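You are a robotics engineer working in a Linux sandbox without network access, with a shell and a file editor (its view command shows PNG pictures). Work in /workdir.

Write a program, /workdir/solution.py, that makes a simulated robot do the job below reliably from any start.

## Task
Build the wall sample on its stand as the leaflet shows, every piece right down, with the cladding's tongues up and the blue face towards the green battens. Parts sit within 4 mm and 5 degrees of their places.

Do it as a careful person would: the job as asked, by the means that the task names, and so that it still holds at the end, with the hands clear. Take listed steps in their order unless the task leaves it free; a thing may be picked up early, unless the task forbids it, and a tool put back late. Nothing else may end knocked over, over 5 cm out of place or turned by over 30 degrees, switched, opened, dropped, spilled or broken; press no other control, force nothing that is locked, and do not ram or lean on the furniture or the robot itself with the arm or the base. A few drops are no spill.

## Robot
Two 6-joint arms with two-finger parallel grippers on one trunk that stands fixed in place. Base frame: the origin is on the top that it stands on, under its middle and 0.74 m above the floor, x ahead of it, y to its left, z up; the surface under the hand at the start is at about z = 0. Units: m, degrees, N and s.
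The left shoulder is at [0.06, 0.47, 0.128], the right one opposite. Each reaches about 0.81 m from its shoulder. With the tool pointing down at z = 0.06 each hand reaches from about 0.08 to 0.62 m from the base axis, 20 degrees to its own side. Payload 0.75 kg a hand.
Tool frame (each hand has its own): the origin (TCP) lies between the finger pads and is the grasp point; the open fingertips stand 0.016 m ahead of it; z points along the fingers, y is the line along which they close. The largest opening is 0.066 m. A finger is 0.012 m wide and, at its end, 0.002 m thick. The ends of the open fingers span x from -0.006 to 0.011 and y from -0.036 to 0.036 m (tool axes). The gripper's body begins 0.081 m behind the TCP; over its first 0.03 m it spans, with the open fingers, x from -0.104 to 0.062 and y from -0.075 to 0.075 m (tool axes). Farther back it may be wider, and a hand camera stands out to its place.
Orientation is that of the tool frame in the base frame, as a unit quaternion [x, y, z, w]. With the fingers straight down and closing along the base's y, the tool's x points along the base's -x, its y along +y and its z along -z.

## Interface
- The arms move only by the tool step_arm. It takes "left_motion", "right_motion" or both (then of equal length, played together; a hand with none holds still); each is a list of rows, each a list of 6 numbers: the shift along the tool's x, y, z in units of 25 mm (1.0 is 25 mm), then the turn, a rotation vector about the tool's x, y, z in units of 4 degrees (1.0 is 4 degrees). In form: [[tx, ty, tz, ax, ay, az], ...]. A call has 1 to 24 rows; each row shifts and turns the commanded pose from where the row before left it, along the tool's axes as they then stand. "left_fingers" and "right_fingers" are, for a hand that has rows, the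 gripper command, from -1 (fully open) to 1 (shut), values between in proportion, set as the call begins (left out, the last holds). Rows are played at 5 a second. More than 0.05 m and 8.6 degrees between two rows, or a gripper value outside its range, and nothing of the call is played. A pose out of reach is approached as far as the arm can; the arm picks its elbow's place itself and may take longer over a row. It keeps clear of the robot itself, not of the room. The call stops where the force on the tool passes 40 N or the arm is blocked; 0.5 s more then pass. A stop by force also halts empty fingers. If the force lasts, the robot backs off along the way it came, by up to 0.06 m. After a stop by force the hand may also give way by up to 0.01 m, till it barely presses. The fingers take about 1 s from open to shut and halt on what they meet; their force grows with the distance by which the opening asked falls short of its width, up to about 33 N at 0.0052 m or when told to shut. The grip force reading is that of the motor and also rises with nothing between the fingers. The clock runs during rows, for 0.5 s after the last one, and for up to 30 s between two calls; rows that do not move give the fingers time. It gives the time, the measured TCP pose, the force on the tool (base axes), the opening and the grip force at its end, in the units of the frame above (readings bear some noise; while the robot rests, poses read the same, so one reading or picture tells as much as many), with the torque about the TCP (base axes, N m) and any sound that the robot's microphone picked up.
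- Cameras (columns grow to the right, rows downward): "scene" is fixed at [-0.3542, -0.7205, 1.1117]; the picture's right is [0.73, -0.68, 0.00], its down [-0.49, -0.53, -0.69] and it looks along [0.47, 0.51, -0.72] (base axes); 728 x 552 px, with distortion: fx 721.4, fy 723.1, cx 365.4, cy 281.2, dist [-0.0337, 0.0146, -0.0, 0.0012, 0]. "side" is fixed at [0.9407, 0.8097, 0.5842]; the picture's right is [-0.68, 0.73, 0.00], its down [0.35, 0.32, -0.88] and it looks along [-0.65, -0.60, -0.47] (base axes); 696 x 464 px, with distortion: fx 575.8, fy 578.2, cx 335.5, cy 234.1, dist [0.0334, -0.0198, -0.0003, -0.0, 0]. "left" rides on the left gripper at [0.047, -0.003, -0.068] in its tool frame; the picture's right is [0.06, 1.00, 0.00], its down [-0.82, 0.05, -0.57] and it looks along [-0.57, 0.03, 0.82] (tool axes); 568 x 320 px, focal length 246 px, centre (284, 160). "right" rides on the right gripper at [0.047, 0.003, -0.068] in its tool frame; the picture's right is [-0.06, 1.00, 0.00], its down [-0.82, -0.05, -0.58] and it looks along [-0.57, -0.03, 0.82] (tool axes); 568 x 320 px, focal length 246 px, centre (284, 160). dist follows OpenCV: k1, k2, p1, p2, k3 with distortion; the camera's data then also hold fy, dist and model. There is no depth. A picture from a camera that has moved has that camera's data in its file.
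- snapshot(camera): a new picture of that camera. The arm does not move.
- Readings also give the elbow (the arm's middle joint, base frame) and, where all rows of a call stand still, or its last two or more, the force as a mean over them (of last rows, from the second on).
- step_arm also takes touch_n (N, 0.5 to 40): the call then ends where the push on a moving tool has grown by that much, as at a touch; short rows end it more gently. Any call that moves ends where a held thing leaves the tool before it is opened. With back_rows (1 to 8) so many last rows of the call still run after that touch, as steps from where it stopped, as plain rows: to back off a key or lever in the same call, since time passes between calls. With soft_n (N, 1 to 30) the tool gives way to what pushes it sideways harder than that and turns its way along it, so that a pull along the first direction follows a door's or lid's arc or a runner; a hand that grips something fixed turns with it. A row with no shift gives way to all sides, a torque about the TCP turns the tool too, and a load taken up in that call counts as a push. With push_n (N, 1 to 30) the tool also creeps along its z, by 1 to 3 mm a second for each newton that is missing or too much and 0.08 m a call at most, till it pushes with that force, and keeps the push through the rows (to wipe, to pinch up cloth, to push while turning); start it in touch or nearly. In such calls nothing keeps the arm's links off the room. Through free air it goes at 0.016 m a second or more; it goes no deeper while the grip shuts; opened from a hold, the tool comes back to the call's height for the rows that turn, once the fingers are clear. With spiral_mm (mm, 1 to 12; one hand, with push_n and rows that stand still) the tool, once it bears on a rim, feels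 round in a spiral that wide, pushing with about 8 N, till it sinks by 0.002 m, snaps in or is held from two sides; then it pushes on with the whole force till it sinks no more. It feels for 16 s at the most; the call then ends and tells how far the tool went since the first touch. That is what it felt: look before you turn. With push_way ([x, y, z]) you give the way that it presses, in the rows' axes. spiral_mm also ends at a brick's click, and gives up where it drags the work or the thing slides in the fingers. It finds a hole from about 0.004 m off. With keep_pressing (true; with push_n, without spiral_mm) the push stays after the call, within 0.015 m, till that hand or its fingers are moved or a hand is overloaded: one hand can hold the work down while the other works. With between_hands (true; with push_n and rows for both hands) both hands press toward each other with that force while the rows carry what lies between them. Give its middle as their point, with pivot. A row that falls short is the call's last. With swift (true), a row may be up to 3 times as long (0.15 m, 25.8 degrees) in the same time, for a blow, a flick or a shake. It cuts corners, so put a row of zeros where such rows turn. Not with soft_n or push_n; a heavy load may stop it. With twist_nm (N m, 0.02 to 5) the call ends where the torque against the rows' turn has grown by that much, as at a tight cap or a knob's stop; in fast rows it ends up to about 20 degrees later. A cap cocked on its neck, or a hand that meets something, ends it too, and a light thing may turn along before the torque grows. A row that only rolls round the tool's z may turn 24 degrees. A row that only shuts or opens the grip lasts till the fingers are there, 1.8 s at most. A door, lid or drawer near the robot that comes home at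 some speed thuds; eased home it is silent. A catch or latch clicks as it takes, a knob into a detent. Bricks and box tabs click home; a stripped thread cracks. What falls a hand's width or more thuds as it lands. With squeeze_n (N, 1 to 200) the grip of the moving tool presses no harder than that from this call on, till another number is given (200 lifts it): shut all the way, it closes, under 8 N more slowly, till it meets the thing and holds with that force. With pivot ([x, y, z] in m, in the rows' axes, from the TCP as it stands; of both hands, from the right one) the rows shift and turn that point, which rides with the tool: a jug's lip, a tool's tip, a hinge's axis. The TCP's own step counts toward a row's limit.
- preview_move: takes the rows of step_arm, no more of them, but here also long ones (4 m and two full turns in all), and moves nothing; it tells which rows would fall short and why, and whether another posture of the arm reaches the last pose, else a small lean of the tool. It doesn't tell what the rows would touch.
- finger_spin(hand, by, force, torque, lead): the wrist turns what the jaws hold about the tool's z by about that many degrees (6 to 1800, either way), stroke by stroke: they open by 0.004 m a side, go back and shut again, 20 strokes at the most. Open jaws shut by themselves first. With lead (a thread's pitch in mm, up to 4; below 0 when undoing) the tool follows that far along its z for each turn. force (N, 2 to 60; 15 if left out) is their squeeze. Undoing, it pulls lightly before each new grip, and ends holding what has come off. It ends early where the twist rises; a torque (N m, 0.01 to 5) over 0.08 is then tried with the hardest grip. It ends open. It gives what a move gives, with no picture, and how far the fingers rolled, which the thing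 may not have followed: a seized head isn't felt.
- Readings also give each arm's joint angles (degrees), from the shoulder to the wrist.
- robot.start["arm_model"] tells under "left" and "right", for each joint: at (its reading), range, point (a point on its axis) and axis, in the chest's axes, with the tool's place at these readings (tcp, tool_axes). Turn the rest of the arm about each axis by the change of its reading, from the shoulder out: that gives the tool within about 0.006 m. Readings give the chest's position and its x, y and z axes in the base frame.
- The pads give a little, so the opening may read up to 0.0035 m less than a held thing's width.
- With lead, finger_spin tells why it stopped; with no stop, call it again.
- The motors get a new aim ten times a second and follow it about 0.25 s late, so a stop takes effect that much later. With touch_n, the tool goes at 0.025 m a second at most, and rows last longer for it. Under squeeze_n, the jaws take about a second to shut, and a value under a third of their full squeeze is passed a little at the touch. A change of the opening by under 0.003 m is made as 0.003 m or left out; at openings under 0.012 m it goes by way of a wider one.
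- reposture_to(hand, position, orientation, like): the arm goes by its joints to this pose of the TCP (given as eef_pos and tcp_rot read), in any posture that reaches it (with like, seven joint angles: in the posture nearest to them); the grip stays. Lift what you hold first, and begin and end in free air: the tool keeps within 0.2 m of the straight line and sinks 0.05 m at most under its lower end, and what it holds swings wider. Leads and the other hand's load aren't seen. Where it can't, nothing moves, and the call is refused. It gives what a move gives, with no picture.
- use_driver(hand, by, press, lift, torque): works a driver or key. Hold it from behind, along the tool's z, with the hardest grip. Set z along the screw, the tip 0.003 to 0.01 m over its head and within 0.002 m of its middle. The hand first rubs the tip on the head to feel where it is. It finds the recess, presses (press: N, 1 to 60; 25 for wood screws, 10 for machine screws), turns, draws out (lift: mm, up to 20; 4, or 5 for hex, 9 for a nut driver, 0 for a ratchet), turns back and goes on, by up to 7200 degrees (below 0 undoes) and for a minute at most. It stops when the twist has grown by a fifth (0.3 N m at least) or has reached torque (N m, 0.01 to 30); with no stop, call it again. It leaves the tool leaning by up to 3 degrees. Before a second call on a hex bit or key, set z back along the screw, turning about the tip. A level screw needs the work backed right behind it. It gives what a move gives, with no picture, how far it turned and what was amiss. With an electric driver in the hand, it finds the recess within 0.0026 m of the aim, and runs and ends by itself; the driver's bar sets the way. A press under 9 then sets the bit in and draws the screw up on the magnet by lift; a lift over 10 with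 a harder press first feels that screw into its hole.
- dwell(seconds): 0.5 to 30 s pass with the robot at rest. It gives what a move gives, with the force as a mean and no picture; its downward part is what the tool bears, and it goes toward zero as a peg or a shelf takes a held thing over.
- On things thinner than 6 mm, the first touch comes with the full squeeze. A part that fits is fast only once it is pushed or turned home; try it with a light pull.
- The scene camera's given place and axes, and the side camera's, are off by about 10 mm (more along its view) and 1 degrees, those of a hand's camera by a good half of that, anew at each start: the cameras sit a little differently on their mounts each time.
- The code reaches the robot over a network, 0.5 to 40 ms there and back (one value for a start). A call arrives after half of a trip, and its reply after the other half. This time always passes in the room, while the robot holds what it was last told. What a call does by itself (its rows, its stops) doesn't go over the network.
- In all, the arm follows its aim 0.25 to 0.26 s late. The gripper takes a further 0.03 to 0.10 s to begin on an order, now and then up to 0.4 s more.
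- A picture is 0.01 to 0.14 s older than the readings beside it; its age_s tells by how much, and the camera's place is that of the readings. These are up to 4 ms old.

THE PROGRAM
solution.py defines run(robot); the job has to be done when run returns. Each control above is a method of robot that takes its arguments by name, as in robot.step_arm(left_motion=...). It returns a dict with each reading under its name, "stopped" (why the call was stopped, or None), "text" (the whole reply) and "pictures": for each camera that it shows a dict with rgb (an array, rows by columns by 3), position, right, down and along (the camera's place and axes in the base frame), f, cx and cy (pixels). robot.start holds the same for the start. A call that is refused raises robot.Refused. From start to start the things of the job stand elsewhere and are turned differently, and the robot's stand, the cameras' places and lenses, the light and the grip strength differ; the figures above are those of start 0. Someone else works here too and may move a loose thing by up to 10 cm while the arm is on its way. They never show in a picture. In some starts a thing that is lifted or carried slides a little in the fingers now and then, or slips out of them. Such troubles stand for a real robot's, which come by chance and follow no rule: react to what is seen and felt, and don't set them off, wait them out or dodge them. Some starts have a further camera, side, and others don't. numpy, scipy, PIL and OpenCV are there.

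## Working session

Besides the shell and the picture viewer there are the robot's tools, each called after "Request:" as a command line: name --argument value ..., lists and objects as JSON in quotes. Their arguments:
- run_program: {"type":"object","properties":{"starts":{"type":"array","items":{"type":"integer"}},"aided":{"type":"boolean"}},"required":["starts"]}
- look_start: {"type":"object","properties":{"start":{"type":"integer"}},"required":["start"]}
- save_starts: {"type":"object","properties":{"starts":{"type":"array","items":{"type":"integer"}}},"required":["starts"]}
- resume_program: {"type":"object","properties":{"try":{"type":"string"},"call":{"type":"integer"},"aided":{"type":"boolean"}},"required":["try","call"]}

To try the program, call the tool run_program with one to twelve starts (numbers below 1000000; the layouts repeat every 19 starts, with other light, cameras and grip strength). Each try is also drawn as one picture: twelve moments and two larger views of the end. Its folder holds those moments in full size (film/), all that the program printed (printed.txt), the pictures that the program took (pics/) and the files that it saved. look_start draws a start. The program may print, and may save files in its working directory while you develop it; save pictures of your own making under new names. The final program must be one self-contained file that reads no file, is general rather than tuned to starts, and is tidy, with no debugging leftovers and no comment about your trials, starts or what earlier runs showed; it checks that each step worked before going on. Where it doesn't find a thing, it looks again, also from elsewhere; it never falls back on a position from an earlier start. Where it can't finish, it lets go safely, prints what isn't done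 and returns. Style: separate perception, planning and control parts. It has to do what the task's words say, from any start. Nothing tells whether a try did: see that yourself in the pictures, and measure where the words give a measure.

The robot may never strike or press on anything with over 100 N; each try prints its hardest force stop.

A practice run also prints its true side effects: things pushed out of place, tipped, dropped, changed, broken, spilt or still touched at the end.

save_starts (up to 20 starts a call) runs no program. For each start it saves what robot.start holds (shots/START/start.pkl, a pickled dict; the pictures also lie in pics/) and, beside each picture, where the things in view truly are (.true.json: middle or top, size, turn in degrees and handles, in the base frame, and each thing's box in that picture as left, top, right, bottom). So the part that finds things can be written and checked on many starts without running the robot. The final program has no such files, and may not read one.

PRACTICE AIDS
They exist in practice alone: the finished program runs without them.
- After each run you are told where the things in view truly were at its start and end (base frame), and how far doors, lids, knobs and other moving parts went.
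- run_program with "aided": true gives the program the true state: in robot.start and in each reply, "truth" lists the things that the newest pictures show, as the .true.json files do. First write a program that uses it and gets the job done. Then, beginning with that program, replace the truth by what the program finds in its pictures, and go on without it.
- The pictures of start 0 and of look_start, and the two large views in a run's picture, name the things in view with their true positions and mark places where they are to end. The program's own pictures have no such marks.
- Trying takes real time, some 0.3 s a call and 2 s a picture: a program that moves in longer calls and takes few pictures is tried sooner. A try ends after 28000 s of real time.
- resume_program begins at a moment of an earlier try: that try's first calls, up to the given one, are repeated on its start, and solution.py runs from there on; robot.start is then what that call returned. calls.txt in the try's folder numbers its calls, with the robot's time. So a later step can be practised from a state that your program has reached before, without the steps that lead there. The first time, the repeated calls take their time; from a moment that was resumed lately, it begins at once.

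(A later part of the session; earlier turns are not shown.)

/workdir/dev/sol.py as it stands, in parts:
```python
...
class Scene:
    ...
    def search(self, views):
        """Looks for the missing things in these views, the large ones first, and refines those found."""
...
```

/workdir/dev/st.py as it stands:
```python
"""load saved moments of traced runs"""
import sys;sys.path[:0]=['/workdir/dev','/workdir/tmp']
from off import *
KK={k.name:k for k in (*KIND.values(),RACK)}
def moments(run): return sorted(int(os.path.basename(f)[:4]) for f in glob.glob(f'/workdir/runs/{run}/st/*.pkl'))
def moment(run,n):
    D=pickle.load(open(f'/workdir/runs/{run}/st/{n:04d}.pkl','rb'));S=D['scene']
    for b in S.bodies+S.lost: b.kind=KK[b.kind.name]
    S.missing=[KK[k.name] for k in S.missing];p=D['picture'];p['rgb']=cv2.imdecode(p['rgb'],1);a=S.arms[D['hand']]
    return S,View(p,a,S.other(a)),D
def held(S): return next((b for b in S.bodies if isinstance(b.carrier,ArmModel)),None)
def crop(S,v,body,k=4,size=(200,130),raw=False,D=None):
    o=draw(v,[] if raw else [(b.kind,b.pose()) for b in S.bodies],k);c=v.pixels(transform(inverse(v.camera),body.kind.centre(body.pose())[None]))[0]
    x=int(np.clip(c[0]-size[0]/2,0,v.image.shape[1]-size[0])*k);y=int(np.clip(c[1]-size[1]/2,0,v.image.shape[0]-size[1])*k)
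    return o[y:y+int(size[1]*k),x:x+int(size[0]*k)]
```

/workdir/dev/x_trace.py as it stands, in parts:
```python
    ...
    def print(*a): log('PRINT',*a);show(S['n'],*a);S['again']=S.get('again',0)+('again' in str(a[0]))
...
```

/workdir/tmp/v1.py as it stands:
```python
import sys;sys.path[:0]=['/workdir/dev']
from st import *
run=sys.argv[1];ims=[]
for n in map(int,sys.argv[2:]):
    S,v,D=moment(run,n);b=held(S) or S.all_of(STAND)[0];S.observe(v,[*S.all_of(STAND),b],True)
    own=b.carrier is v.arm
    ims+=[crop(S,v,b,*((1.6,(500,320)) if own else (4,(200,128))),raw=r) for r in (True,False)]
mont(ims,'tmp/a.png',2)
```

```bash
cd /workdir; cat > tmp/tr.sh <<'E'
#!/bin/bash
# tr.sh run from to
awk -v a=$2 -v b=$3 '$1>=a && $1<=b' /workdir/runs/$1/trace.txt | sed -E 's/^ *([0-9]+) +[0-9]+ +/\1 /; s/follow -> //; s/ +/ /g; s/\[ /[/g' | cut -c1-${4:-130}
E
chmod +x tmp/tr.sh; tmp/tr.sh 016_start4 130 146; echo; tmp/tr.sh 016_start4 436 447; echo; tmp/tr.sh 016_start4 534 560; echo; tmp/tr.sh 016_start4 858 875; tail -3 runs/016_start4/calls.txt | cut -c1-300
```

```text
130 l n3 e[0.3 0.5 -1.4] dq[1 -1 4 -1 -4 -4] F[1 0 -8]
131 see l strand n21 q 0.87/0.89 d [-0.6 1.1 -0.2 0.5 -0.1 -0.1] err[-1.3 -0.3 0.2] yaw-0.1 tilt 0.6/0
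131 insert 
132 l n1 e[-2.7 1. 1.1] dq[-6 -2 -1 2 3 -4] F[1 1 -9] q[-51 -23 73 -12 121 -6]
133 l n1 e[2.5 -3.9 -6.2] dq[-1 17 -17 7 9 2] F[0 -1 1] q[-73 26 38 -3 98 116]
134 l n1 e[-0.9 -0.6 -0.4] dq[0 20 -38 -2 22 3] F[-3 12 -7] q[-74 45 18 10 110 121]
134 post_observer 
135 fingers -> 66.0 reads 66.0 force 0.0
137 r n1 e[6.5 -1. -8.6] dq[-3 19 -18 -4 6 9] F[-12 -6 -2] q[22 35 60 64 103 126]
138 see l stand n106 q 0.60/0.60 d [0.2 0.4 1.1 0.1 -0.1 0. ] 
139 see r stand n236 q 0.45/0.44 d [-0.1 -0.6 0.8 -0.1 0.1 -0.1] 
139 see r strand n62 q 0.43/0.60 d [1.8 9.2 -2. 5.5 -0. -0.5] err[-1.2 -1.6 -1.2] yaw-0.4 tilt 5.1/4
139 insert raised Setback('the left arm does not reach')
139 PRINT Trying the strand board again: the left arm does not reach.
139 recover 
139 back_off 
139 set_down 
140 r n1 e[-5.1 -2.3 -1.8] dq[-41 -10 9 21 -3 -31] F[4 2 4] q[-24 -36 96 2 115 -3]
141 l n1 e[-0. 1.8 -4.1] dq[2 -2 8 -3 1 -4] F[7 -18 8] q[-65 20 51 17 78 120]
142 l n1 e[0.7 1.9 -2.4] dq[11 -5 8 -18 -12 5] F[7 -6 2] q[-34 -1 77 22 81 122]
143 l n1 e[3.1 -0.3 -0.4] dq[6 5 -6 -13 -1 10] F[2 -1 2] q[-1 1 99 3 75 124]
144 see l strand n23 q 0.38/0.64 d [1.3 -9.9 -0.8 -3.8 -0.7 0. ] err[2.2 -2. 0.2] yaw0.7 tilt 4.9/5
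145 l n2 e[0.3 -1.3 -0.5] dq[-2 0 0 0 -1 -1] F[10 0 0]
146 l n1 e[0.5 -0.4 0.6] dq[-2 0 0 3 0 -3] F[7 -1 -2]
146 press 

436 r n1 e[-3.5 -1.8 -1.2] dq[-24 -2 4 11 4 -15] F[3 -1 5] q[-22 -35 95 1 115 -1]
437 fingers -> 54.0 reads 54.1 force 0.0
438 l n1 e[0.4 1.3 1.7] dq[5 -5 3 -10 -3 2] F[0 -1 -5] q[-55 22 50 14 98 -50]
439 l n1 e[0.4 -1.8 -4.3] dq[1 4 -1 -6 -2 -1] F[0 0 4] q[-40 32 52 27 98 -97]
440 see l batten n38 q 0.76/0.75 d [-0.2 1. -0.4 0. -0.1 -0.2] err[-0.9 -1.4 -0.5] yaw-0.4 tilt 0.1/0
441 l n2 e[0.4 -0.1 -0.2] dq[0 1 -1 2 0 1] F[14 -12 4]
442 see l batten n51 q 0.66/0.65 d [0.4 0. -0.1 -0. -0. 0.1] err[-1.2 -1.3 -0.5] yaw-0.3 tilt 0.1/0
443 lT n1 e[0. -0.8 2.7] dq[-1 1 -7 0 6 4] F[10 -9 3]
444 lT n1 e[0.4 0.1 3.8] dq[1 0 -7 -2 5 2] F[11 -9 2]
444 take raised Setback('the fingers met something')
444 PRINT Trying the batten again: the fingers met something.
444 recover 
444 back_off 
445 lT n1 e[-0.5 0.5 0.5] dq[0 -2 2 -1 0 2] F[-1 0 -5]
446 l n2 e[-0. 0.2 1. ] dq[1 1 -5 -2 4 4] F[-14 11 -6]
446 next_move -> batten left w38 lean30 cost6 at[503.4 223.1 139.8] grasp[-6. 0. 140.] 
446 take 
447 fingers -> 54.0 reads 54.1 force 0.0

534 see r fibre n113 q 0.76/0.77 d [0.8 -0. 0.2 0.1 -0.3 -0.1] err[-1.3 -0.8 0.1] yaw0.2 tilt 0.4/0
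535 r n1 e[-0.3 0.6 -3.8] dq[1 3 1 0 -1 -1] F[16 13 2]
536 r n1 e[1. -0.4 -0.5] dq[-1 3 -4 1 3 2] F[0 1 -5]
537 rT n1 e[-0.1 -0.4 -1.4] dq[0 -2 7 4 -3 -7] F[17 12 1]
538 rT n1 e[-0.1 0.4 -0.2] dq[0 -2 5 3 -4 -3] F[0 -1 4]
539 rT n1 e[-0.9 0.3 0.6] dq[1 -1 2 2 -1 -2] F[1 1 4]
540 see r fibre n70 q 0.85/0.85 d [0.1 -0.1 0.1 0.1 0. -0.1] err[-1.2 -0.7 0.1] yaw0.1 tilt 0.3/0
541 fingers -> 0.0 reads 21.6 force 24.2
541 grip -> slid [0.5 0. -0.9 0. 0.1 0. ]
541 back_off 
542 rT n1 e[0.2 -0.4 -5.1] dq[0 2 3 -2 -2 -1] F[2 0 -7]
543 STOPPED stopped in row 5 (right hand): the held thing left the tool; the commanded pose is now the measured one
543 follow raised Setback('the right arm stopped: stopped in row 5 (right hand): the held thing left the tool; the commanded pose 
543 back_off raised Setback('the right arm stopped: stopped in row 5 (right hand): the held thing left the tool; the commanded pos
543 take raised Setback('the right arm stopped: stopped in row 5 (right hand): the held thing left the tool; the commanded pose is
543 PRINT Trying the fibre board again: the right arm stopped: stopped in row 5 (right hand): the held thing left the tool; the co
543 recover 
543 let_go 
544 fingers -> 22.0 reads 22.0 force 0.1
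544 back_off 
545 rT n1 e[-0. 0.2 -0.4] dq[0 0 1 -1 -1 1] F[3 3 -2]
546 r n3 e[0.4 0.6 -2.1] dq[0 2 1 1 -2 -5] F[-12 -10 -4]
546 seat fibre board
546 lose fibre board
546 seat -> False
548 tour 
549 r n1 e[-6. -2.7 -4.1] dq[-48 -10 14 24 -2 -34] F[4 1 4] q[-25 -36 96 2 115 -3]
550 l n1 e[2.1 -1.2 -0.5] dq[-6 5 -3 3 2 0] F[-8 -1 -9] q[14 -11 78 1 117 81]
552 r n1 e[-0.4 -0.3 1.6] dq[-3 2 -4 1 4 -3] F[-3 -2 -7] q[-20 -35 95 0 115 0]
553 l n1 e[1.3 -1.1 -1. ] dq[-2 7 -8 2 6 -4] F[-11 2 -10] q[-9 9 54 -14 113 84]
556 l n1 e[-3.4 2.5 -6.4] dq[-40 -12 17 30 -14 -18] F[5 -2 7] q[-72 -39 90 -21 104 -67]
558 l n1 e[2. -0.8 0.3] dq[7 5 -6 -5 6 5] F[-2 5 -9] q[-70 -20 71 -27 106 -90]
560 l n1 e[-1.4 -1.7 0.6] dq[-3 2 -3 2 0 -4] F[-2 5 -6] q[-70 2 59 -3 98 -99]

858 fingers -> 23.0 reads 22.4 force 0.1
858 back_off 
859 rT n1 e[-0.7 -0.4 1.2] dq[1 -3 2 0 -1 -2] F[0 1 -6]
860 r n3 e[0.2 -0.1 2.2] dq[-1 -2 -1 1 0 -1] F[-4 -5 -5]
860 seat stud
862 find_released 
862 see l stand n107 q 0.65/0.66 d [-0.1 -0.1 0. -0. -0. 0. ] 
862 see l stud n72 q 0.82 d [-0.1 0.1 0.1 0. -0. 0. ] err[-0.8 0.5 -0.1] yaw-0.1 tilt 0.3/0
862 see r stud n23 q 0.63 d [0.3 0.2 -0.2 0. 0. 0. ] err[-0.7 0.5 -0.1] yaw-0.0 tilt 0.3/0
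862 find_released -> merit 0.64 off [-0.4 0. 0.9 0.3 0.1 -0. ] err[-0.7 0.5 -0.1] yaw-0.0 tilt 0.3/0
862 seat -> True
862 next_move -> top plate right w58 lean0 cost7 at[217.7 -527.5 20.8] grasp[0. 0. 21.] 
862 take 
864 l n1 e[-3. 1.2 -2.3] dq[32 -4 7 -20 0 20] F[3 0 5] q[23 -35 96 -2 115 2]
865 fingers -> 66.0 reads 65.8 force 0.1
866 r n1 e[-1.2 6.1 -3.3] dq[-2 2 6 20 -4 -11] F[6 1 1] q[-14 -26 148 -1 62 -93]
867 follow raised Setback('the right arm stopped: out of reach')
867 take raised Setback('the right arm stopped: out of reach')
867 PRINT Trying the top plate again: the right arm stopped: out of reach.
867 recover 
867 back_off 
868 rT n1 e[-1.9 0.1 -2.2] dq[0 4 2 -1 0 2] F[0 -1 -6]
869 r n4 e[-1.3 0.9 -2.4] dq[4 6 2 -2 2 6] F[0 -1 -4]
869 next_move -> top plate right w58 lean0 cost7 at[217.7 -527.5 20.8] grasp[0. 0. 21.] 
869 take 
870 l n1 e[1.4 -0.4 0.1] dq[-3 4 -3 0 2 0] F[-4 1 -8] q[20 -35 95 0 115 0]
871 fingers -> 66.0 reads 65.8 force 0.1
872 r n1 e[-1.6 -0.1 -1.5] dq[-5 1 3 3 -1 -6] F[1 1 3] q[-16 -28 149 2 60 -99]
873 follow raised Setback('the right arm stopped: out of reach')
873 take raised Setback('the right arm stopped: out of reach')
873 PRINT Trying the top plate again: the right arm stopped: out of reach.
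873 recover 
873 back_off 
874 rT n1 e[-1.7 -0.7 -1.5] dq[-2 2 2 -2 0 -1] F[0 -2 -5]
875 r n3 e[-2.8 1.1 -1.8] dq[4 -3 6 -3 0 6] F[0 -1 -5]
875 next_move -> top plate right w58 lean0 cost7 at[217.7 -527.5 20.8] grasp[0. 0. 21.] 
875 take 
883 1340.2 s step_arm
884 1341.3 s step_arm
885 1344.6 s step_arm
```

```bash
cd /workdir; tmp/tr.sh 016_start12 712 732; echo; tmp/tr.sh 016_start12 795 835 | grep -v "^[0-9]* [lr] n1 e"; echo; grep -n "q 0\.[0-9]*/0\.[0-9]*" runs/016_start*/trace.txt | python3 -c "
import sys,re
for l in sys.stdin:
    m=re.search(r'q ([\d.]+)/([\d.]+)',l)
    if float(m[2])>float(m[1])+.1: print(re.sub(' +',' ',l[5:].strip())[:150])
"
```

```text
713 l n1 e[2.6 -1.2 -5.7] dq[1 15 -20 0 17 3] F[-9 15 -5] q[-60 32 52 13 59 -46]
714 l n1 e[0.7 -2.3 -0.8] dq[0 6 -8 -3 0 -1] F[-11 18 -5] q[-58 44 40 27 58 -38]
715 see l leafle n26 q 0.24/0.64 d [-5.7 -0.8 -1. 0.2 -1.3 0.5] 
716 l n2 e[0.2 1.3 -3.6] dq[0 0 7 3 -2 -5] F[12 -20 3]
717 see l stud n50 q 0.58/0.60 d [0.4 -0.5 -0.3 -0.4 0.1 0.3] err[1.6 0.1 -0.1] yaw-0.1 tilt 0.7/0
718 l n1 e[-1.3 -0. -2.9] dq[-1 2 0 -1 4 0] F[6 -8 -2]
719 l n1 e[-0.7 -0.5 0.8] dq[0 -3 5 1 -5 2] F[10 -16 1]
720 lT n1 e[-0.3 -0.6 3.9] dq[-1 0 -7 -2 5 5] F[0 -2 4]
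720 take raised Setback('the fingers met something')
720 PRINT Trying the stud again: the fingers met something.
720 recover 
720 back_off 
721 lT n1 e[0.3 -0.5 2. ] dq[1 0 -3 -2 0 5] F[-9 15 -5]
722 l n2 e[0.6 -0.2 3.6] dq[1 1 -7 -3 3 4] F[-12 18 -5]
722 next_move -> stud left w30 lean46 cost6 at[476.2 -59.7 141.9] grasp[0. 0. 142.] 
722 take 
723 r n1 e[0.5 0.7 0.8] dq[7 0 -2 -3 0 4] F[0 -4 -4] q[-19 -35 95 0 115 0]
724 fingers -> 46.0 reads 46.4 force 0.0
725 l n1 e[-0.1 -0.2 -1.1] dq[0 -1 3 1 -3 2] F[13 -22 4] q[-58 43 42 27 57 -38]
726 see l leafle n25 q 0.65/0.66 d [-0. 0. 0. -0. -0. 0.] 
727 l n2 e[-0.6 -0.2 -0.9] dq[0 -1 3 -2 -3 0] F[13 -21 2]
728 see l stud n47 q 0.60/0.60 d [0.1 -0.8 -0.1 -0.3 -0. -0. ] err[1.7 0.6 -0.1] yaw-0.1 tilt 1.0/0
729 lT n1 e[-0.4 -0.2 3.6] dq[0 -1 -6 -5 6 2] F[10 -16 3]
729 take raised Setback('the fingers met something')
729 PRINT Trying the stud again: the fingers met something.
729 recover 
729 back_off 
730 lT n1 e[0.1 0.7 4.3] dq[0 -1 -5 -1 6 3] F[0 3 -6]
731 l n1 e[0. 0. 2.3] dq[-1 0 -4 2 3 0] F[-12 19 -5]
731 next_move -> stud left w30 lean46 cost6 at[476.4 -59.6 141.9] grasp[0. 0. 142.] 
731 take 
732 fingers -> 46.0 reads 46.4 force 0.0

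795 see r top pl n79 q 0.63/0.66 d [0.4 0.4 0.4 -0.3 -0.2 -0.2] err[0.2 -3. 1.1] yaw-1.1 tilt 0.2/0
796 see r top pl n78 q 0.66/0.71 d [0.3 0.1 0.1 0.1 0.1 0.4] err[-0.1 -3. 1.2] yaw-0.7 tilt 0.2/0
797 rT n1 e[-0.2 -0.2 -0.2] dq[1 0 0 -1 1 2] F[1 1 3]
798 see r top pl n78 q 0.66/0.67 d [-0.2 0.5 0.1 -0. -0. -0.1] err[0. -3.6 1.2] yaw-0.8 tilt 0.2/0
799 fingers -> 0.0 reads 57.1 force 30.8
799 grip -> slid [0.8 0. -0.4 0. 0. -0. ]
799 back_off 
800 rT n1 e[0.1 -0.1 -0.8] dq[0 3 -1 0 1 2] F[0 0 -8]
801 r n2 e[-0.1 0.9 0.9] dq[1 -1 -1 0 0 1] F[2 2 -5]
802 see r top pl n66 q 0.62/0.62 d [0.2 -0.3 0.5 0.1 -0.1 0.4] err[-1.4 -3.1 1.8] yaw-0.5 tilt 0.3/0
802 set_down 
803 STOPPED stopped in row 11 (right hand): the held thing left the tool; the commanded pose is now the measured one
803 follow raised Setback('the right arm stopped: stopped in row 11 (right hand): the held thing left the tool; the commanded pose
803 set_down raised Setback('the right arm stopped: stopped in row 11 (right hand): the held thing left the tool; the commanded po
803 PRINT Trying the top plate again: the right arm stopped: stopped in row 11 (right hand): the held thing left the tool; the com
803 recover 
803 let_go 
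804 fingers -> 58.0 reads 58.2 force 0.1
804 back_off 
805 rT n1 e[-0.6 -0.3 -1.3] dq[0 3 0 2 2 -1] F[0 2 -4]
806 r n4 e[-0.2 -1.7 -1.7] dq[1 0 3 -2 1 -2] F[1 0 -6]
806 seat top plate
806 lose top plate
806 seat -> False
808 tour 
829 see l stand n49 q 0.72/0.71 d [0.3 0.7 0.2 0. -0. 0. ] 
829 see l rack n28 q 0.71/0.71 d [-0.2 -0.2 0.1 -0. 0. -0. ] 
829 see r stand n60 q 0.60/0.61 d [0.3 0. -0.6 -0. -0.1 -0. ] 
829 see r stand n58 q 0.63/0.64 d [0.2 0.7 0.3 0. 0. -0. ] 
829 see r stand n57 q 0.61/0.61 d [-1.2 -0.4 2.2 -0. 0.2 -0. ] 
829 see r leafle n36 q 0.49/0.53 d [0.5 -3.7 1.6 -3.8 -0.7 -4.2] 
829 see r stand n59 q 0.60/0.60 d [0.3 0.3 -0.6 0. -0.1 -0. ] 
829 see r leafle n20 q 0.57/0.65 d [0.1 -0.1 -0.4 -0.1 -0.1 0. ] 
829 see r stand n34 q 0.68/0.68 d [0. 0.8 0. 0. 0. -0.1] 
829 see r leafle n47 q 0.24/0.39 d [0.5 0.9 0.3 0. 0. -0.1] 
829 search 7
829 search -> missing []
829 next_move -> top plate right w58 lean0 cost13 at[157.6 -176.7 21.1] grasp[0. 0. 21.] spot[276.9 -64.6 0. ]
829 take 
830 fingers -> 66.0 reads 65.9 force 0.0
834 see r top pl n74 q 0.71/0.72 d [1.5 0.1 0.2 0. 0. 0.1] err[-1.4 -2.3 1.1] yaw-0.1 tilt 0.3/0

016_start12/trace.txt:42: 68 422 see l leafle n18 q 0.18/0.91 d [10.5 3.8 0.5 -0.2 0.5 0.5]
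016_start12/trace.txt:81: 96 484 see r plaste n39 q 0.19/0.68 d [-0.9 7.1 1.4 3.9 0.8 0.5] err[1.2 0.7 0.4] yaw-0.1 tilt 3.7/4
016_start12/trace.txt:145: 140 596 see l strand n24 q 0.34/0.79 d [ 0.1 0.4 -6.2 0.3 0. 0.3] err[1.7 1.2 0.3] yaw-0.3 tilt 0.6/1
016_start12/trace.txt:203: 179 684 see l leafle n27 q 0.70/0.82 d [-3.1 -0.9 -1.8 0.2 1.5 1.2]
016_start12/trace.txt:230: 201 737 see l claddi n121 q 0.32/0.44 d [ 1.1 4.2 3.2 1.8 -0.1 0.4] err[-0.5 6.2 4.6] yaw0.5 tilt 2.1/1
016_start12/trace.txt:494: 394 1198 see l batten n42 q 0.48/0.77 d [ 3.1 0.4 -0.8 0.1 -1.9 0. ] err[ 0.3 0.4 -0.3] yaw-0.0 tilt 1.6/1
016_start12/trace.txt:556: 442 1322 see l batten n50 q 0.17/0.48 d [-26.1 0. -7.9 0. 8.5 0.1] err[-4.9 2.2 3.3] yaw-0.7 tilt 8.9/7
016_start12/trace.txt:636: 498 1455 see l fibre n79 q 0.68/0.80 d [-1.6 -0.1 -1.7 -0. 0.3 0.1] err[-0.3 -1.1 0.9] yaw0.2 tilt 0.2/0
016_start12/trace.txt:749: 576 1633 see l insula n81 q 0.44/0.61 d [-0.6 -0.2 -6.6 -0.1 -0.1 -0.2] err[ 0.4 -0. -0.7] yaw-0.9 tilt 0.3/1
016_start12/trace.txt:751: 577 1634 see r insula n31 q 0.53/0.71 d [-2.7 1. 4.5 0.2 1.2 -0.2] err[-0. 0.4 3.4] yaw-1.1 tilt 0.9/1
016_start12/trace.txt:761: 585 1649 see r insula n34 q 0.56/0.77 d [-0.4 0.1 -6.4 -0.2 0.6 -0. ] err[-0.2 0.3 3.1] yaw-1.2 tilt 0.5/0
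016_start12/trace.txt:936: 715 1946 see l leafle n26 q 0.24/0.64 d [-5.7 -0.8 -1. 0.2 -1.3 0.5]
016_start12/trace.txt:986: 751 2023 see l stud n83 q 0.32/0.59 d [-1. -0.8 -5.8 0.1 0.1 -0.1] err[-0.3 1.6 -0.1] yaw-0.9 tilt 0.4/1
016_start12/trace.txt:1095: 829 2220 see r leafle n47 q 0.24/0.39 d [ 0.5 0.9 0.3 0. 0. -0.1]
016_start12/trace.txt:1157: 878 2360 see l top pl n63 q 0.49/0.61 d [-0.2 -3.2 1.5 0.2 0.4 -0.1] err[ 1.5 -2.4 2.7] yaw-0.4 tilt 0.3/1
016_start16/trace.txt:72: 89 431 see l plaste n34 q 0.67/0.84 d [-1.2 -1.6 -1.5 0.4 0.5 0.1] err[ 0.1 -2.8 2. ] yaw0.0 tilt 0.5/1
016_start16/trace.txt:86: 99 449 see r plaste n23 q 0.43/0.70 d [0.2 6.1 1.4 3.4 0.1 0.6] err[0.5 0.3 0. ] yaw0.3 tilt 3.2/3
016_start16/trace.txt:148: 141 559 see l strand n36 q 0.42/0.67 d [-2.3 -2.7 -1.1 0.1 0.5 0. ] err[-1.9 -0.8 0.9] yaw0.1 tilt 0.2/1
016_start16/trace.txt:235: 201 678 see r leafle n18 q 0.74/0.87 d [ 1.1 0.7 0.1 0. 0. -0.1]
016_start16/trace.txt:236: 201 678 see r insula n32 q 0.36/0.47 d [-0.5 -0.3 0.3 0. 0. -0.1] err[ 0.3 -1.4 -1.1] yaw-0.0 tilt 0.1/0
016_start16/trace.txt:262: 221 727 see r claddi n149 q 0.29/0.46 d [-1.1 4.2 4.7 2.5 -0.1 -0.3] err[-0.1 2.9 5.4] yaw-0.5 tilt 2.9/0
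016_start16/trace.txt:264: 222 728 see l claddi n112 q 0.42/0.60 d [ 0.3 -5.4 -5.5 -4. -0.6 0.2] err[-0.3 -0.3 0. ] yaw-0.2 tilt 1.2/0
016_start16/trace.txt:314: 256 807 see r insula n31 q 0.47/0.62 d [-1.3 -3.3 1.1 0.5 0.8 -0.2] err[ 1.6 0.7 -0.9] yaw-0.2 tilt 1.2/0
016_start16/trace.txt:315: 256 807 see r top pl n17 q 0.42/0.55 d [-0.9 -1.5 0.8 -0.1 0.1 0.1] err[ 0.8 -1.4 1.5] yaw-0.2 tilt 0.2/0
016_start16/trace.txt:383: 303 926 see r insula n21 q 0.36/0.59 d [ 2.6 3.2 -0.3 -0.6 -0.6 1.1] err[-1.8 -2.7 -0.8] yaw0.8 tilt 0.3/0
016_start16/trace.txt:512: 396 1143 see r batten n41 q 0.52/0.73 d [ 5.6 -0.3 1.2 0. -2.5 -0. ] err[ 0.4 -1.3 0.4] yaw0.2 tilt 2.3/1
016_start16/trace.txt:530: 409 1165 see l batten n20 q 0.48/0.62 d [ 3. 0.4 -0.3 0. -1. 0. ] err[-1.6 0.5 0.2] yaw-0.1 tilt 0.6/2
016_start16/trace.txt:599: 459 1291 see l batten n39 q 0.65/0.76 d [-0.9 -0.5 0.1 -0.1 0.6 -0.1] err[-0.2 0. 0. ] yaw-0.3 tilt 0.6/1
016_start16/trace.txt:626: 479 1331 see r batten n16 q 0.39/0.53 d [ 0. 0. -0. 0. -0. 0.] err[1.1 0.5 2.3] yaw0.1 tilt 1.0/0
016_start16/trace.txt:670: 508 1415 see l fibre n46 q 0.05/0.79 d [ 0.4 -4.4 1.8 -1.6 0.3 -0.3] err[-1.6 1.4 2.3] yaw-0.1 tilt 2.1/1
016_start16/trace.txt:715: 540 1508 see r fibre n61 q 0.72/0.84 d [-0.8 1.7 0.3 0.3 0. -0.1] err[ 0.1 -1.9 0.3] yaw-0.3 tilt 0.1/1
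016_start16/trace.txt:855: 636 1713 see r leafle n39 q 0.56/0.89 d [ 1.7 -0.7 1.3 -0.3 0.7 -0.7]
016_start3/trace.txt:67: 87 410 see l plaste n25 q 0.75/0.89 d [-0.3 -0.3 -0.5 -0. -0. -0.1] err[ 0.9 -3.1 3.2] yaw-0.3 tilt 0.7/0
016_start3/trace.txt:82: 98 429 see r plaste n24 q 0.58/0.80 d [-0.8 4.7 1.3 2.6 0.6 0.2] err[ 0.9 -0.3 0.5] yaw-0.1 tilt 2.3/2
016_start3/trace.txt:209: 184 630 see r leafle n22 q 0.64/0.94 d [-3.2 -0.7 2.7 0.2 -0. 3.2]
016_start3/trace.txt:445: 351 1013 see l batten n50 q 0.26/0.75 d [-3.6 1.6 -1. 0.5 0.1 0. ] err[-1.9 -0.7 1.7] yaw0.1 tilt 0.5/1
016_start3/trace.txt:496: 387 1091 see l batten n38 q 0.56/0.67 d [-3.3 1.2 -1.2 0.3 1.3 -0.1] err[ 1.2 -0.7 1.3] yaw3.5 tilt 80.2/79
016_start3/trace.txt:504: 395 1127 see l batten n39 q 0.70/0.83 d [ 0.3 -0.7 -2.1 -0.3 0.5 0. ] err[-0.6 -0.7 -0.9] yaw1.1 tilt 0.4/1
016_start3/trace.txt:577: 452 1250 see r batten n18 q 0.46/0.61 d [-1.4 0.3 -0. -0. 0.5 0. ] err[ 0.6 -0.6 -1. ] yaw0.4 tilt 0.6/1
016_start3/trace.txt:597: 467 1276 see r batten n19 q 0.49/0.62 d [-1.4 0.3 -0.1 0. 0.5 0.1] err[ 0.3 -1.1 -0.9] yaw0.3 tilt 0.5/1
016_start3/trace.txt:628: 487 1338 see l batten n30 q 0.57/0.87 d [-1.2 -3. 2. -0.5 0.7 0. ] err[-1. -2.5 0.4] yaw-0.1 tilt 1.7/2
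016_start3/trace.txt:672: 522 1423 see l batten n44 q 0.29/0.59 d [11.9 0.1 -0.5 -0.1 -3.4 -0.1] err[ 6. -2.3 -1. ] yaw-0.1 tilt 3.1/1
016_start3/trace.txt:831: 633 1670 see r insula n57 q 0.63/0.77 d [ 0.3 0.1 2.2 0.1 -0.1 -0.1] err[-1.6 -0.4 1.7] yaw-0.2 tilt 0.2/0
016_start3/trace.txt:842: 641 1692 see r insula n53 q 0.41/0.76 d [-0.8 0.5 3.2 0.6 0.6 0. ] err[-2.1 -0.6 2.1] yaw-0.2 tilt 0.5/2
016_start3/trace.txt:881: 673 1773 see l insula n58 q 0.31/0.64 d [-0.2 -0.7 1.9 -0.2 -1.4 -0.1] err[-2.1 0.1 -0.3] yaw0.1 tilt 1.2/1
016_start3/trace.txt:961: 734 1922 see r leafle n42 q 0.30/0.49 d [-11.7 -5.7 -1.8 -1.4 -0.8 -1.9]
016_start3/trace.txt:985: 752 1975 see r stud n68 q 0.48/0.64 d [-4.2 0.1 1.8 0.1 1.6 -0.1] err[-2. 0.1 1.4] yaw0.2 tilt 1.1/0
016_start3/trace.txt:1051: 797 2074 see r leafle n16 q 0.66/0.89 d [ 1.8 0.2 -1.4 -0.2 0.6 1.9]
016_start4/trace.txt:66: 87 488 see l plaste n21 q 0.55/0.91 d [-0.3 0.2 -4.9 0.1 0.5 0.2] err[0.3 0.1 0. ] yaw0.2 tilt 0.7/1
016_start4/trace.txt:78: 95 503 see r plaste n30 q 0.23/0.57 d [-1.3 7.3 1.1 4. 1. 0.4] err[ 0.5 -0.5 -0.1] yaw-0.2 tilt 4.0/4
016_start4/trace.txt:144: 139 611 see r strand n62 q 0.43/0.60 d [ 1.8 9.2 -2. 5.5 -0. -0.5] err[-1.2 -1.6 -1.2] yaw-0.4 tilt 5.1/4
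016_start4/trace.txt:154: 144 639 see l strand n23 q 0.38/0.64 d [ 1.3 -9.9 -0.8 -3.8 -0.7 0. ] err[ 2.2 -2. 0.2] yaw0.7 tilt 4.9/5
016_start4/trace.txt:181: 164 672 see l strand n64 q 0.68/0.82 d [ 1.6 -0.1 0.4 -0. -0.6 -0. ] err[-0.7 -2.2 -1. ] yaw-0.3 tilt 0.3/0
016_start4/trace.txt:326: 267 918 see r leafle n18 q 0.77/0.88 d [-0.2 0.7 1.4 0.1 0.1 -0. ]
016_start4/trace.txt:427: 340 1092 see r claddi n185 q 0.40/0.53 d [-0.7 -0.2 1.5 -0.4 -0.1 0.2] err[-0. -1.2 -0.2] yaw0.1 tilt 0.5/1
016_start4/trace.txt:495: 385 1194 see l batten n46 q 0.48/0.69 d [ 2.6 0.9 -3. 0.2 -1.8 0. ] err[0.3 0.1 1.2] yaw0.7 tilt 1.9/0
016_start4/trace.txt:497: 386 1196 see r batten n44 q 0.50/0.62 d [-5.6 -1.2 0.6 -0.5 2.7 -1.2] err[-1. -0.5 1.1] yaw-0.2 tilt 0.8/0
016_start4/trace.txt:616: 472 1394 see l batten n46 q 0.59/0.81 d [ 5.8 -0. -2.3 -0.1 -2.8 0. ] err[1. 0.6 0.9] yaw-0.1 tilt 2.3/1
016_start4/trace.txt:834: 623 1777 see r fibre n44 q 0.49/0.78 d [-1.7 -0.8 0.7 -0.3 0.2 -0. ] err[-1.9 -1. 0.1] yaw-0.1 tilt 0.6/0
016_start4/trace.txt:930: 692 1948 see l insula n26 q 0.57/0.67 d [ 1.8 3.6 2.7 1.1 -0.4 -0.4] err[ 1.1 0.1 -0.5] yaw0.2 tilt 1.3/1
016_start4/trace.txt:1002: 747 2075 see r stud n58 q 0.36/0.57 d [-0. -2.5 0.3 -0.5 -0.1 -0.2] err[ 0.8 -1.9 -1.2] yaw0.0 tilt 0.6/1
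016_start5/trace.txt:71: 89 470 see l plaste n18 q 0.45/0.95 d [ 0.1 -0.8 5.8 -0.4 0. 0.2] err[ 2.4 -1. 8.2] yaw0.2 tilt 0.3/1
016_start5/trace.txt:83: 97 484 see r plaste n18 q 0.22/0.77 d [-0.5 9.1 1.3 5.5 0.4 0.2] err[1.6 0.8 1.7] yaw-0.1 tilt 5.0/5
016_start5/trace.txt:124: 121 538 see l strand n62 q 0.24/0.62 d [-12.1 0.6 -1.7 0.1 0.3 -0.2] err[-4.5 3.3 0.8] yaw-0.6 tilt 8.3/4
016_start5/trace.txt:148: 139 585 see l strand n24 q 0.62/0.75 d [-0.1 0.2 0. 0.1 -0. -0.1] err[ 0.3 -1.7 7.3] yaw0.2 tilt 0.5/2
016_start5/trace.txt:150: 140 587 see r strand n48 q 0.55/0.70 d [-1.2 1.3 -5.5 1.4 0. 0.1] err[0.2 0.1 1.3] yaw0.0 tilt 1.6/2
016_start5/trace.txt:324: 261 871 see r claddi n206 q 0.27/0.38 d [ 0. -0. -0. -0. -0. -0.] err[ 1.3 1.5 -0.1] yaw0.1 tilt 0.5/0
016_start5/trace.txt:420: 328 1033 see r claddi n206 q 0.21/0.36 d [-0. 0. -0. 0. 0. -0.] err[2.4 1. 1. ] yaw0.1 tilt 0.4/0
016_start5/trace.txt:452: 351 1073 see l claddi n66 q 0.29/0.70 d [ 0. -2.6 1. -5.8 -0. 0.4] err[ 1.4 -0. 0.4] yaw0.3 tilt 5.9/6
016_start5/trace.txt:517: 396 1194 see l batten n41 q 0.35/0.57 d [-1.4 -1.1 -1.6 -0.3 0.3 -0. ] err[0.3 0.3 0.2] yaw0.1 tilt 1.0/1
016_start5/trace.txt:590: 450 1309 see l batten n46 q 0.22/0.67 d [-1.9 -2.1 -1.1 -0.4 0.2 0. ] err[0.3 0.1 0.6] yaw-1.0 tilt 0.4/1
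016_start5/trace.txt:630: 488 1386 see r batten n15 q 0.32/0.62 d [-25.3 2.3 3.1 0.6 10.4 -0.3] err[0.5 0.3 0. ] yaw-0.0 tilt 10.6/10
016_start5/trace.txt:685: 531 1500 see l batten n43 q 0.56/0.70 d [-0.1 -1.9 -0.1 -1. 1.2 -0.2] err[ 1.9 1.2 -1.7] yaw-1.1 tilt 3.1/3
016_start5/trace.txt:796: 615 1682 see l fibre n45 q 0.67/0.78 d [-0.1 1. -0.4 0.4 -0.1 -0.1] err[1.2 0.2 3.1] yaw-0.3 tilt 0.6/0
016_start5/trace.txt:871: 666 1799 see r insula n79 q 0.27/0.57 d [ 1. -1.9 4.1 -1.6 -0.1 -0.2] err[ 0.3 -0.9 8.9] yaw0.5 tilt 2.5/2
016_start5/trace.txt:925: 707 1912 see r insula n20 q 0.29/0.41 d [ 0. 0. -0.1 0. -0. 0. ] err[-0.1 -0.3 -1.9] yaw0.9 tilt 0.3/1
016_start5/trace.txt:1048: 798 2120 see l leafle n15 q 0.30/0.79 d [-7.2 1.6 -0.4 -0.2 -0.2 1.3]
016_start5/trace.txt:1156: 877 2314 see r top pl n81 q 0.25/0.76 d [ 0.4 -0. -6.2 -0.1 0. -0.4] err[ 0.5 -0.5 0.3] yaw-0.5 tilt 0.4/1
016_start9/trace.txt:68: 85 409 see l plaste n33 q 0.67/0.92 d [ 1. 0.4 -0.3 -1. -0.1 0.1] err[0.4 0.5 0.8] yaw-0.2 tilt 0.9/0
016_start9/trace.txt:83: 96 428 see r plaste n37 q 0.28/0.80 d [-0.5 7.2 0.5 4.2 0.3 0.1] err[0.1 0.3 0.9] yaw-0.3 tilt 3.8/4
016_start9/trace.txt:146: 138 527 see l strand n21 q 0.76/0.90 d [-0.2 0.8 0.5 0.3 -0. 0. ] err[-0.5 -0.4 3.3] yaw0.0 tilt 0.2/0
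016_start9/trace.txt:155: 145 543 see r strand n49 q 0.48/0.59 d [ 0.9 -1. 2.1 0.3 -0.3 0.1] err[-1.5 -0.2 -0.2] yaw-0.0 tilt 0.3/1
```

```bash
cd /workdir; tmp/tr.sh 016_start3 418 462 110
```

```text
418 l n1 e[0.6 0.2 0.3] dq[1 0 1 -1 -1 0] F[6 -8 -2]
419 see r stand n172 q 0.70/0.70 d [0.1 0.1 0. -0. -0. 0. ] 
419 see r batten n17 q 0.65/0.66 d [-1.1 -0.3 -0.1 -0.1 0.5 0. ] err[-0.8 -0.9 -0.8] yaw0.1 tilt 0.4/1
420 l n1 e[0.6 0.2 0.2] dq[-1 0 -2 8 0 -7] F[8 -10 0]
421 l n1 e[-0.2 -0. 0. ] dq[-1 0 0 1 0 1] F[6 -10 1]
422 see r stand n171 q 0.68/0.69 d [-0.1 -0. 0. -0. 0. -0. ] 
422 see r batten n17 q 0.63/0.64 d [-0.6 -0.4 0.1 -0.1 0.2 0. ] err[-1.4 -1.3 -0.9] yaw-0.1 tilt 0.3/0
423 lT n1 e[-0.7 0. 2.1] dq[-1 -3 1 2 -3 -2] F[0 -2 3]
424 see r stand n171 q 0.69/0.69 d [-0. -0.1 -0. -0. 0. 0. ] 
424 see r batten n15 q 0.67/0.67 d [-0.4 0. -0. 0. 0.1 -0. ] err[-1.1 -1.3 -0.9] yaw0.1 tilt 0.3/0
425 lT n1 e[-0.6 -1.4 9.7] dq[-1 -8 -3 -2 -2 -1] F[0 -1 8]
426 see r stand n170 q 0.67/0.67 d [0. 0.1 -0. -0. 0. -0. ] 
427 see r stand n170 q 0.67/0.67 d [-0. 0. -0. -0. 0. -0.] 
428 lT n1 e[0.6 1.1 -0.3] dq[0 -2 3 1 -3 -1] F[0 0 -7]
429 l n1 e[-1.9 0.1 2. ] dq[-1 -3 3 -6 0 5] F[-7 10 -4]
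430 l n1 e[0. 0.5 0.9] dq[1 -1 1 -4 0 3] F[-7 7 -2]
431 see r stand n172 q 0.70/0.70 d [-0. 0.1 -0. -0. -0. -0. ] 
431 see r batten n18 q 0.68/0.70 d [-3.5 -0.2 -0.2 -0.1 1.3 0. ] err[-0.7 -1.3 -1.3] yaw0.1 tilt 1.1/1
432 l n1 e[-0. 0.1 -1. ] dq[0 1 0 2 1 -2] F[6 -10 0]
433 l n1 e[0.5 -0.3 -0.4] dq[0 1 -1 1 -1 0] F[7 -12 0]
434 see r stand n172 q 0.70/0.71 d [0.1 0.1 -0. -0. -0. 0. ] 
434 see r batten n17 q 0.67/0.68 d [-0.9 -0.2 -0. -0.1 0.3 0. ] err[-1. -1.6 -1.5] yaw0.0 tilt 0.4/0
435 lT n1 e[-0.1 0. 0.9] dq[0 -1 1 -1 -1 -1] F[0 -1 3]
436 see r stand n170 q 0.70/0.70 d [0. -0.1 -0. -0. -0. -0. ] 
436 see r batten n16 q 0.69/0.70 d [-0.3 0.1 0. 0. 0.2 0. ] err[-1.6 -1. -1.1] yaw0.2 tilt 0.0/0
437 lT n1 e[0.3 -1.3 9.7] dq[0 -7 -3 -5 -1 -3] F[0 0 8]
438 see r stand n169 q 0.68/0.68 d [-0.1 -0. -0. -0. -0. -0. ] 
438 see r batten n15 q 0.58/0.67 d [-1.9 0.3 0.1 0. 0.7 -0. ] err[-0.5 -1.1 -1.1] yaw-0.5 tilt 0.3/1
439 see r stand n168 q 0.68/0.68 d [0. 0. -0. -0. -0. 0.] 
439 see r batten n15 q 0.66/0.68 d [-0.8 0.1 0. -0. 0.4 0. ] err[-0.8 -1.1 -1. ] yaw-0.5 tilt 0.2/1
440 lT n1 e[0.5 -0. -0.9] dq[0 1 -1 2 1 -1] F[0 -1 -5]
440 post_observer 
441 fingers -> 66.0 reads 66.0 force 0.2
444 r n1 e[2.1 -0.2 -0.5] dq[-2 3 -3 1 1 0] F[0 -1 2] q[29 11 90 63 75 120]
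445 l n1 e[-0.7 -0.2 -0.5] dq[-2 -1 2 1 -4 0] F[7 -11 0]
446 see r stand n177 q 0.67/0.68 d [-0. -1.4 0.1 0. -0. 0.1] 
446 see r batten n21 q 0.67/0.69 d [-1.2 -1.9 0.4 -0.3 0.4 0.2] err[-0.4 -1.2 -1.2] yaw0.1 tilt 0.5/1
447 l n1 e[0.7 0.1 0.1] dq[1 0 -1 0 0 -3] F[6 -11 -1]
448 see r stand n179 q 0.67/0.67 d [0.1 -0.1 -0.1 0. -0. 0. ] 
448 see r batten n21 q 0.69/0.69 d [0. -0.3 0. -0.1 0.1 0. ] err[-1.1 -0.4 -0.8] yaw0.3 tilt 0.3/0
449 lT n1 e[0.1 0.6 1.3] dq[1 -1 0 1 2 1] F[0 0 4]
450 see r stand n178 q 0.67/0.67 d [-0.1 -0.1 -0. -0. 0. -0. ] 
450 see r batten n18 q 0.69/0.69 d [-0.4 0.1 -0.1 0. 0.1 0. ] err[-0.8 -1.4 -0.7] yaw-0.1 tilt 0.2/0
451 lT n1 e[-0.2 -2. 9.9] dq[-1 -6 -4 -7 -1 -1] F[2 -1 8]
452 see r stand n180 q 0.63/0.63 d [0. 0.3 -0. -0. -0. -0.1] 
452 see r batten n18 q 0.46/0.61 d [-1.4 0.3 -0. -0. 0.5 0. ] err[0.6 -0.6 -1. ] yaw0.4 tilt 0.6/1
453 see r stand n179 q 0.65/0.65 d [0. 0. -0. -0. -0. -0.] 
453 see r batten n19 q 0.56/0.61 d [-1.3 0.3 0.1 0. 0.5 0. ] err[0. -0.4 -0.9] yaw0.4 tilt 0.2/1
454 lT n1 e[-1.5 -0. -1.4] dq[0 1 2 -6 2 7] F[1 0 -7]
455 l n1 e[0.6 0.5 -0.4] dq[1 1 -1 0 2 -1] F[4 -7 -3]
456 l n1 e[0.8 0.9 -0.4] dq[2 -1 3 -5 -2 6] F[8 -10 1]
457 l n1 e[0.4 0.2 2. ] dq[1 -1 -2 1 3 0] F[-4 7 -4]
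458 l n1 e[0.5 0.2 0.3] dq[1 0 -1 0 1 -1] F[-1 3 1]
459 see r stand n178 q 0.68/0.68 d [-0.1 -0.1 -0. 0. 0. 0. ] 
459 see r batten n23 q 0.66/0.69 d [-1.6 -0.5 0.2 -0.1 0.6 0. ] err[-0.8 -1.2 -0.5] yaw0.1 tilt 0.6/1
460 l n1 e[-0.6 -1. 0.2] dq[-1 1 -1 0 0 2] F[6 -7 2]
461 l n1 e[0.1 0.1 -1.1] dq[-1 1 -1 6 0 -8] F[7 -9 -3]
462 l n1 e[0.1 -0.2 -0.7] dq[-1 0 1 -1 -3 3] F[6 -10 -1]
```

```bash
cd /workdir; for s in 16 3 4 12 5 9; do echo "== $s"; grep -E "find_released ->|seat [a-z]" runs/016_start$s/trace.txt | sed -E 's/^ *([0-9]+) +[0-9]+ +/\1 /; s/ +/ /g; s/\[ /[/g; s/find_released -> //; s/yaw.*//' | paste - - | cut -c1-110; done > tmp/o.txt; head -40 tmp/o.txt; python3 tmp/v1.py 016_start3 422 452
```

```text
== 16
114 seat plasterboard	116 merit 0.66 off [-0.1 -0. 0.6 -0.2 -0.3 -0. ] err[-0.2 0.2 0.6] 
194 seat strand board	196 merit 0.49 off [0.4 -0.7 0.8 -0.3 -0.2 -0.1] err[-0.4 0. 0.3] 
247 seat cladding board	249 merit 0.40 off [-0. 0. 0.7 -0. -0.4 0.2] err[-0.2 -0. 0.7] 
295 seat cladding board	297 merit 0.43 off [0.1 -0. 0.2 0.2 -0.9 0.3] err[-0.1 0. 0.2] 
341 seat cladding board	343 merit 0.43 off [-0.4 -0.5 0.2 -0.3 -0.5 -0.1] err[-0.6 -1.7 0.2] 
431 seat batten	433 merit 0.49 off [-0.1 0.3 0.5 0.5 0.1 0.1] err[-0. -0.3 0.5] 
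482 seat batten	484 merit 0.45 off [-0.9 -0.1 0. -0.2 0.6 0.4] err[-0.1 -0.9 0. ] 
568 seat fibre board	570 merit 0.52 off [0.3 0.1 0.8 0.2 -0.3 -0. ] err[-0.7 -0.2 0.8] 
628 seat insulation block	630 merit 0.63 off [1. -2.1 -0.8 -1.2 -0.9 0.1] err[1.3 -1.8 -1.9] 
717 seat stud	719 merit 0.58 off [-0. -1. 1. -0.1 -0.2 -0.5] err[-0.5 -0.5 0. ] 
778 seat stud	780 merit 0.60 off [-0.2 0.8 0.8 0.4 -0.1 0.3] err[-0.6 0.4 -0.2] 
822 seat top plate	824 merit 0.67 off [-0.4 1. 1.4 -0. -0.6 0.1] err[-1. 0.2 1.4] 
== 3
114 seat plasterboard	116 merit 0.70 off [-0.2 -0.3 1. 0.2 0. -0. ] err[-0.4 -0.2 1. ] 
175 seat strand board	177 merit 0.44 off [-1. 0.5 0.5 0. 0.3 0.1] err[-1. -0.2 0. ] 
227 seat cladding board	229 merit 0.48 off [0.4 0. 0.9 0. -0.5 0.1] err[0.4 -0.9 0.9] 
281 seat cladding board	283 merit 0.49 off [0.7 0. 0.5 -0. -0.2 0.2] err[-0.4 -1. 0.5] 
325 seat cladding board	327 merit 0.49 off [0.2 -0.2 1. -0.1 -0.5 0.2] err[0.1 -0.2 1. ] 
370 seat batten	372 merit 0.68 off [-0.2 -0.5 -0.3 0. 0.2 -0.2] err[-0.2 0.3 -0.3] 
543 seat batten	545 merit 0.62 off [-0.3 -0.3 -0.3 -0.1 -0. 0.1] err[-0.7 0.1 -0.3] 
617 seat fibre board	619 merit 0.57 off [-0.4 0.2 0.2 0.2 -0.1 -0.1] err[-0.5 -0.2 0.2] 
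713 seat insulation block	715 merit 0.71 off [1.4 1. -0.8 -1.6 0.6 0.1] err[-1.8 -2.4 -1.8] 
729 merit 0.57 off [0.6 0.2 -4. -1.6 1.2 -0.4] err[-1.7 -4.1 -5.1] 	790 seat stud
792 merit 0.65 off [-0.4 -0. -0.2 0. -0.1 -0.2] err[-0.2 -0.2 -1.2] 	843 seat stud
845 merit 0.58 off [-0.1 0.8 0.9 0.3 -0.2 -0.4] err[-0.6 -0. -0.1] 	914 seat top plate
916 merit 0.65 off [0.2 -0.4 -0.5 -0.2 0.1 0.1] err[0.1 -0.1 -0.5] 	
== 4
112 seat plasterboard	114 merit 0.56 off [-0.3 0.2 0.6 0.2 0. -0.1] err[-0.9 0.3 0.6] 
204 seat strand board	206 merit 0.42 off [0.4 0. 0.6 0. -0.2 0.1] err[-0.2 -0.2 0.1] 
259 seat cladding board	261 merit 0.44 off [-0.3 -0. 2. -0.1 -0.1 -0. ] err[-0.5 -0.1 2. ] 
313 seat cladding board	315 merit 0.37 off [0.4 0. 1.4 -0.2 -1.2 0. ] err[-0.3 -0.7 1.4] 
357 seat cladding board	359 merit 0.36 off [0. 0.3 1.1 0. -0.3 -0.1] err[-0.4 -0.2 1.1] 
432 seat batten	434 merit 0.60 off [-0.5 -0.6 0.1 -0.2 0.1 -0.4] err[-0.1 -0.7 0.1] 
494 seat batten	496 merit 0.59 off [-0.7 0.9 1.4 0.2 0.3 0.1] err[-0.4 -0.3 1.4] 
546 seat fibre board	663 seat fibre board
665 merit 0.52 off [0.2 -0.6 0.3 -0. 0.2 -0.1] err[-0.4 -0.7 0.3] 	719 seat insulation block
721 merit 0.60 off [1. -1.8 -1.2 0.8 -0.1 -0.1] err[0. -0.6 -2.2] 	788 seat stud
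790 merit 0.62 off [-0.1 -0.2 -0.1 -0. 0. 0.1] err[-0.2 0.4 -1.1] 	860 seat stud
862 merit 0.64 off [-0.4 0. 0.9 0.3 0.1 -0. ] err[-0.7 0.5 -0.1] 	
```

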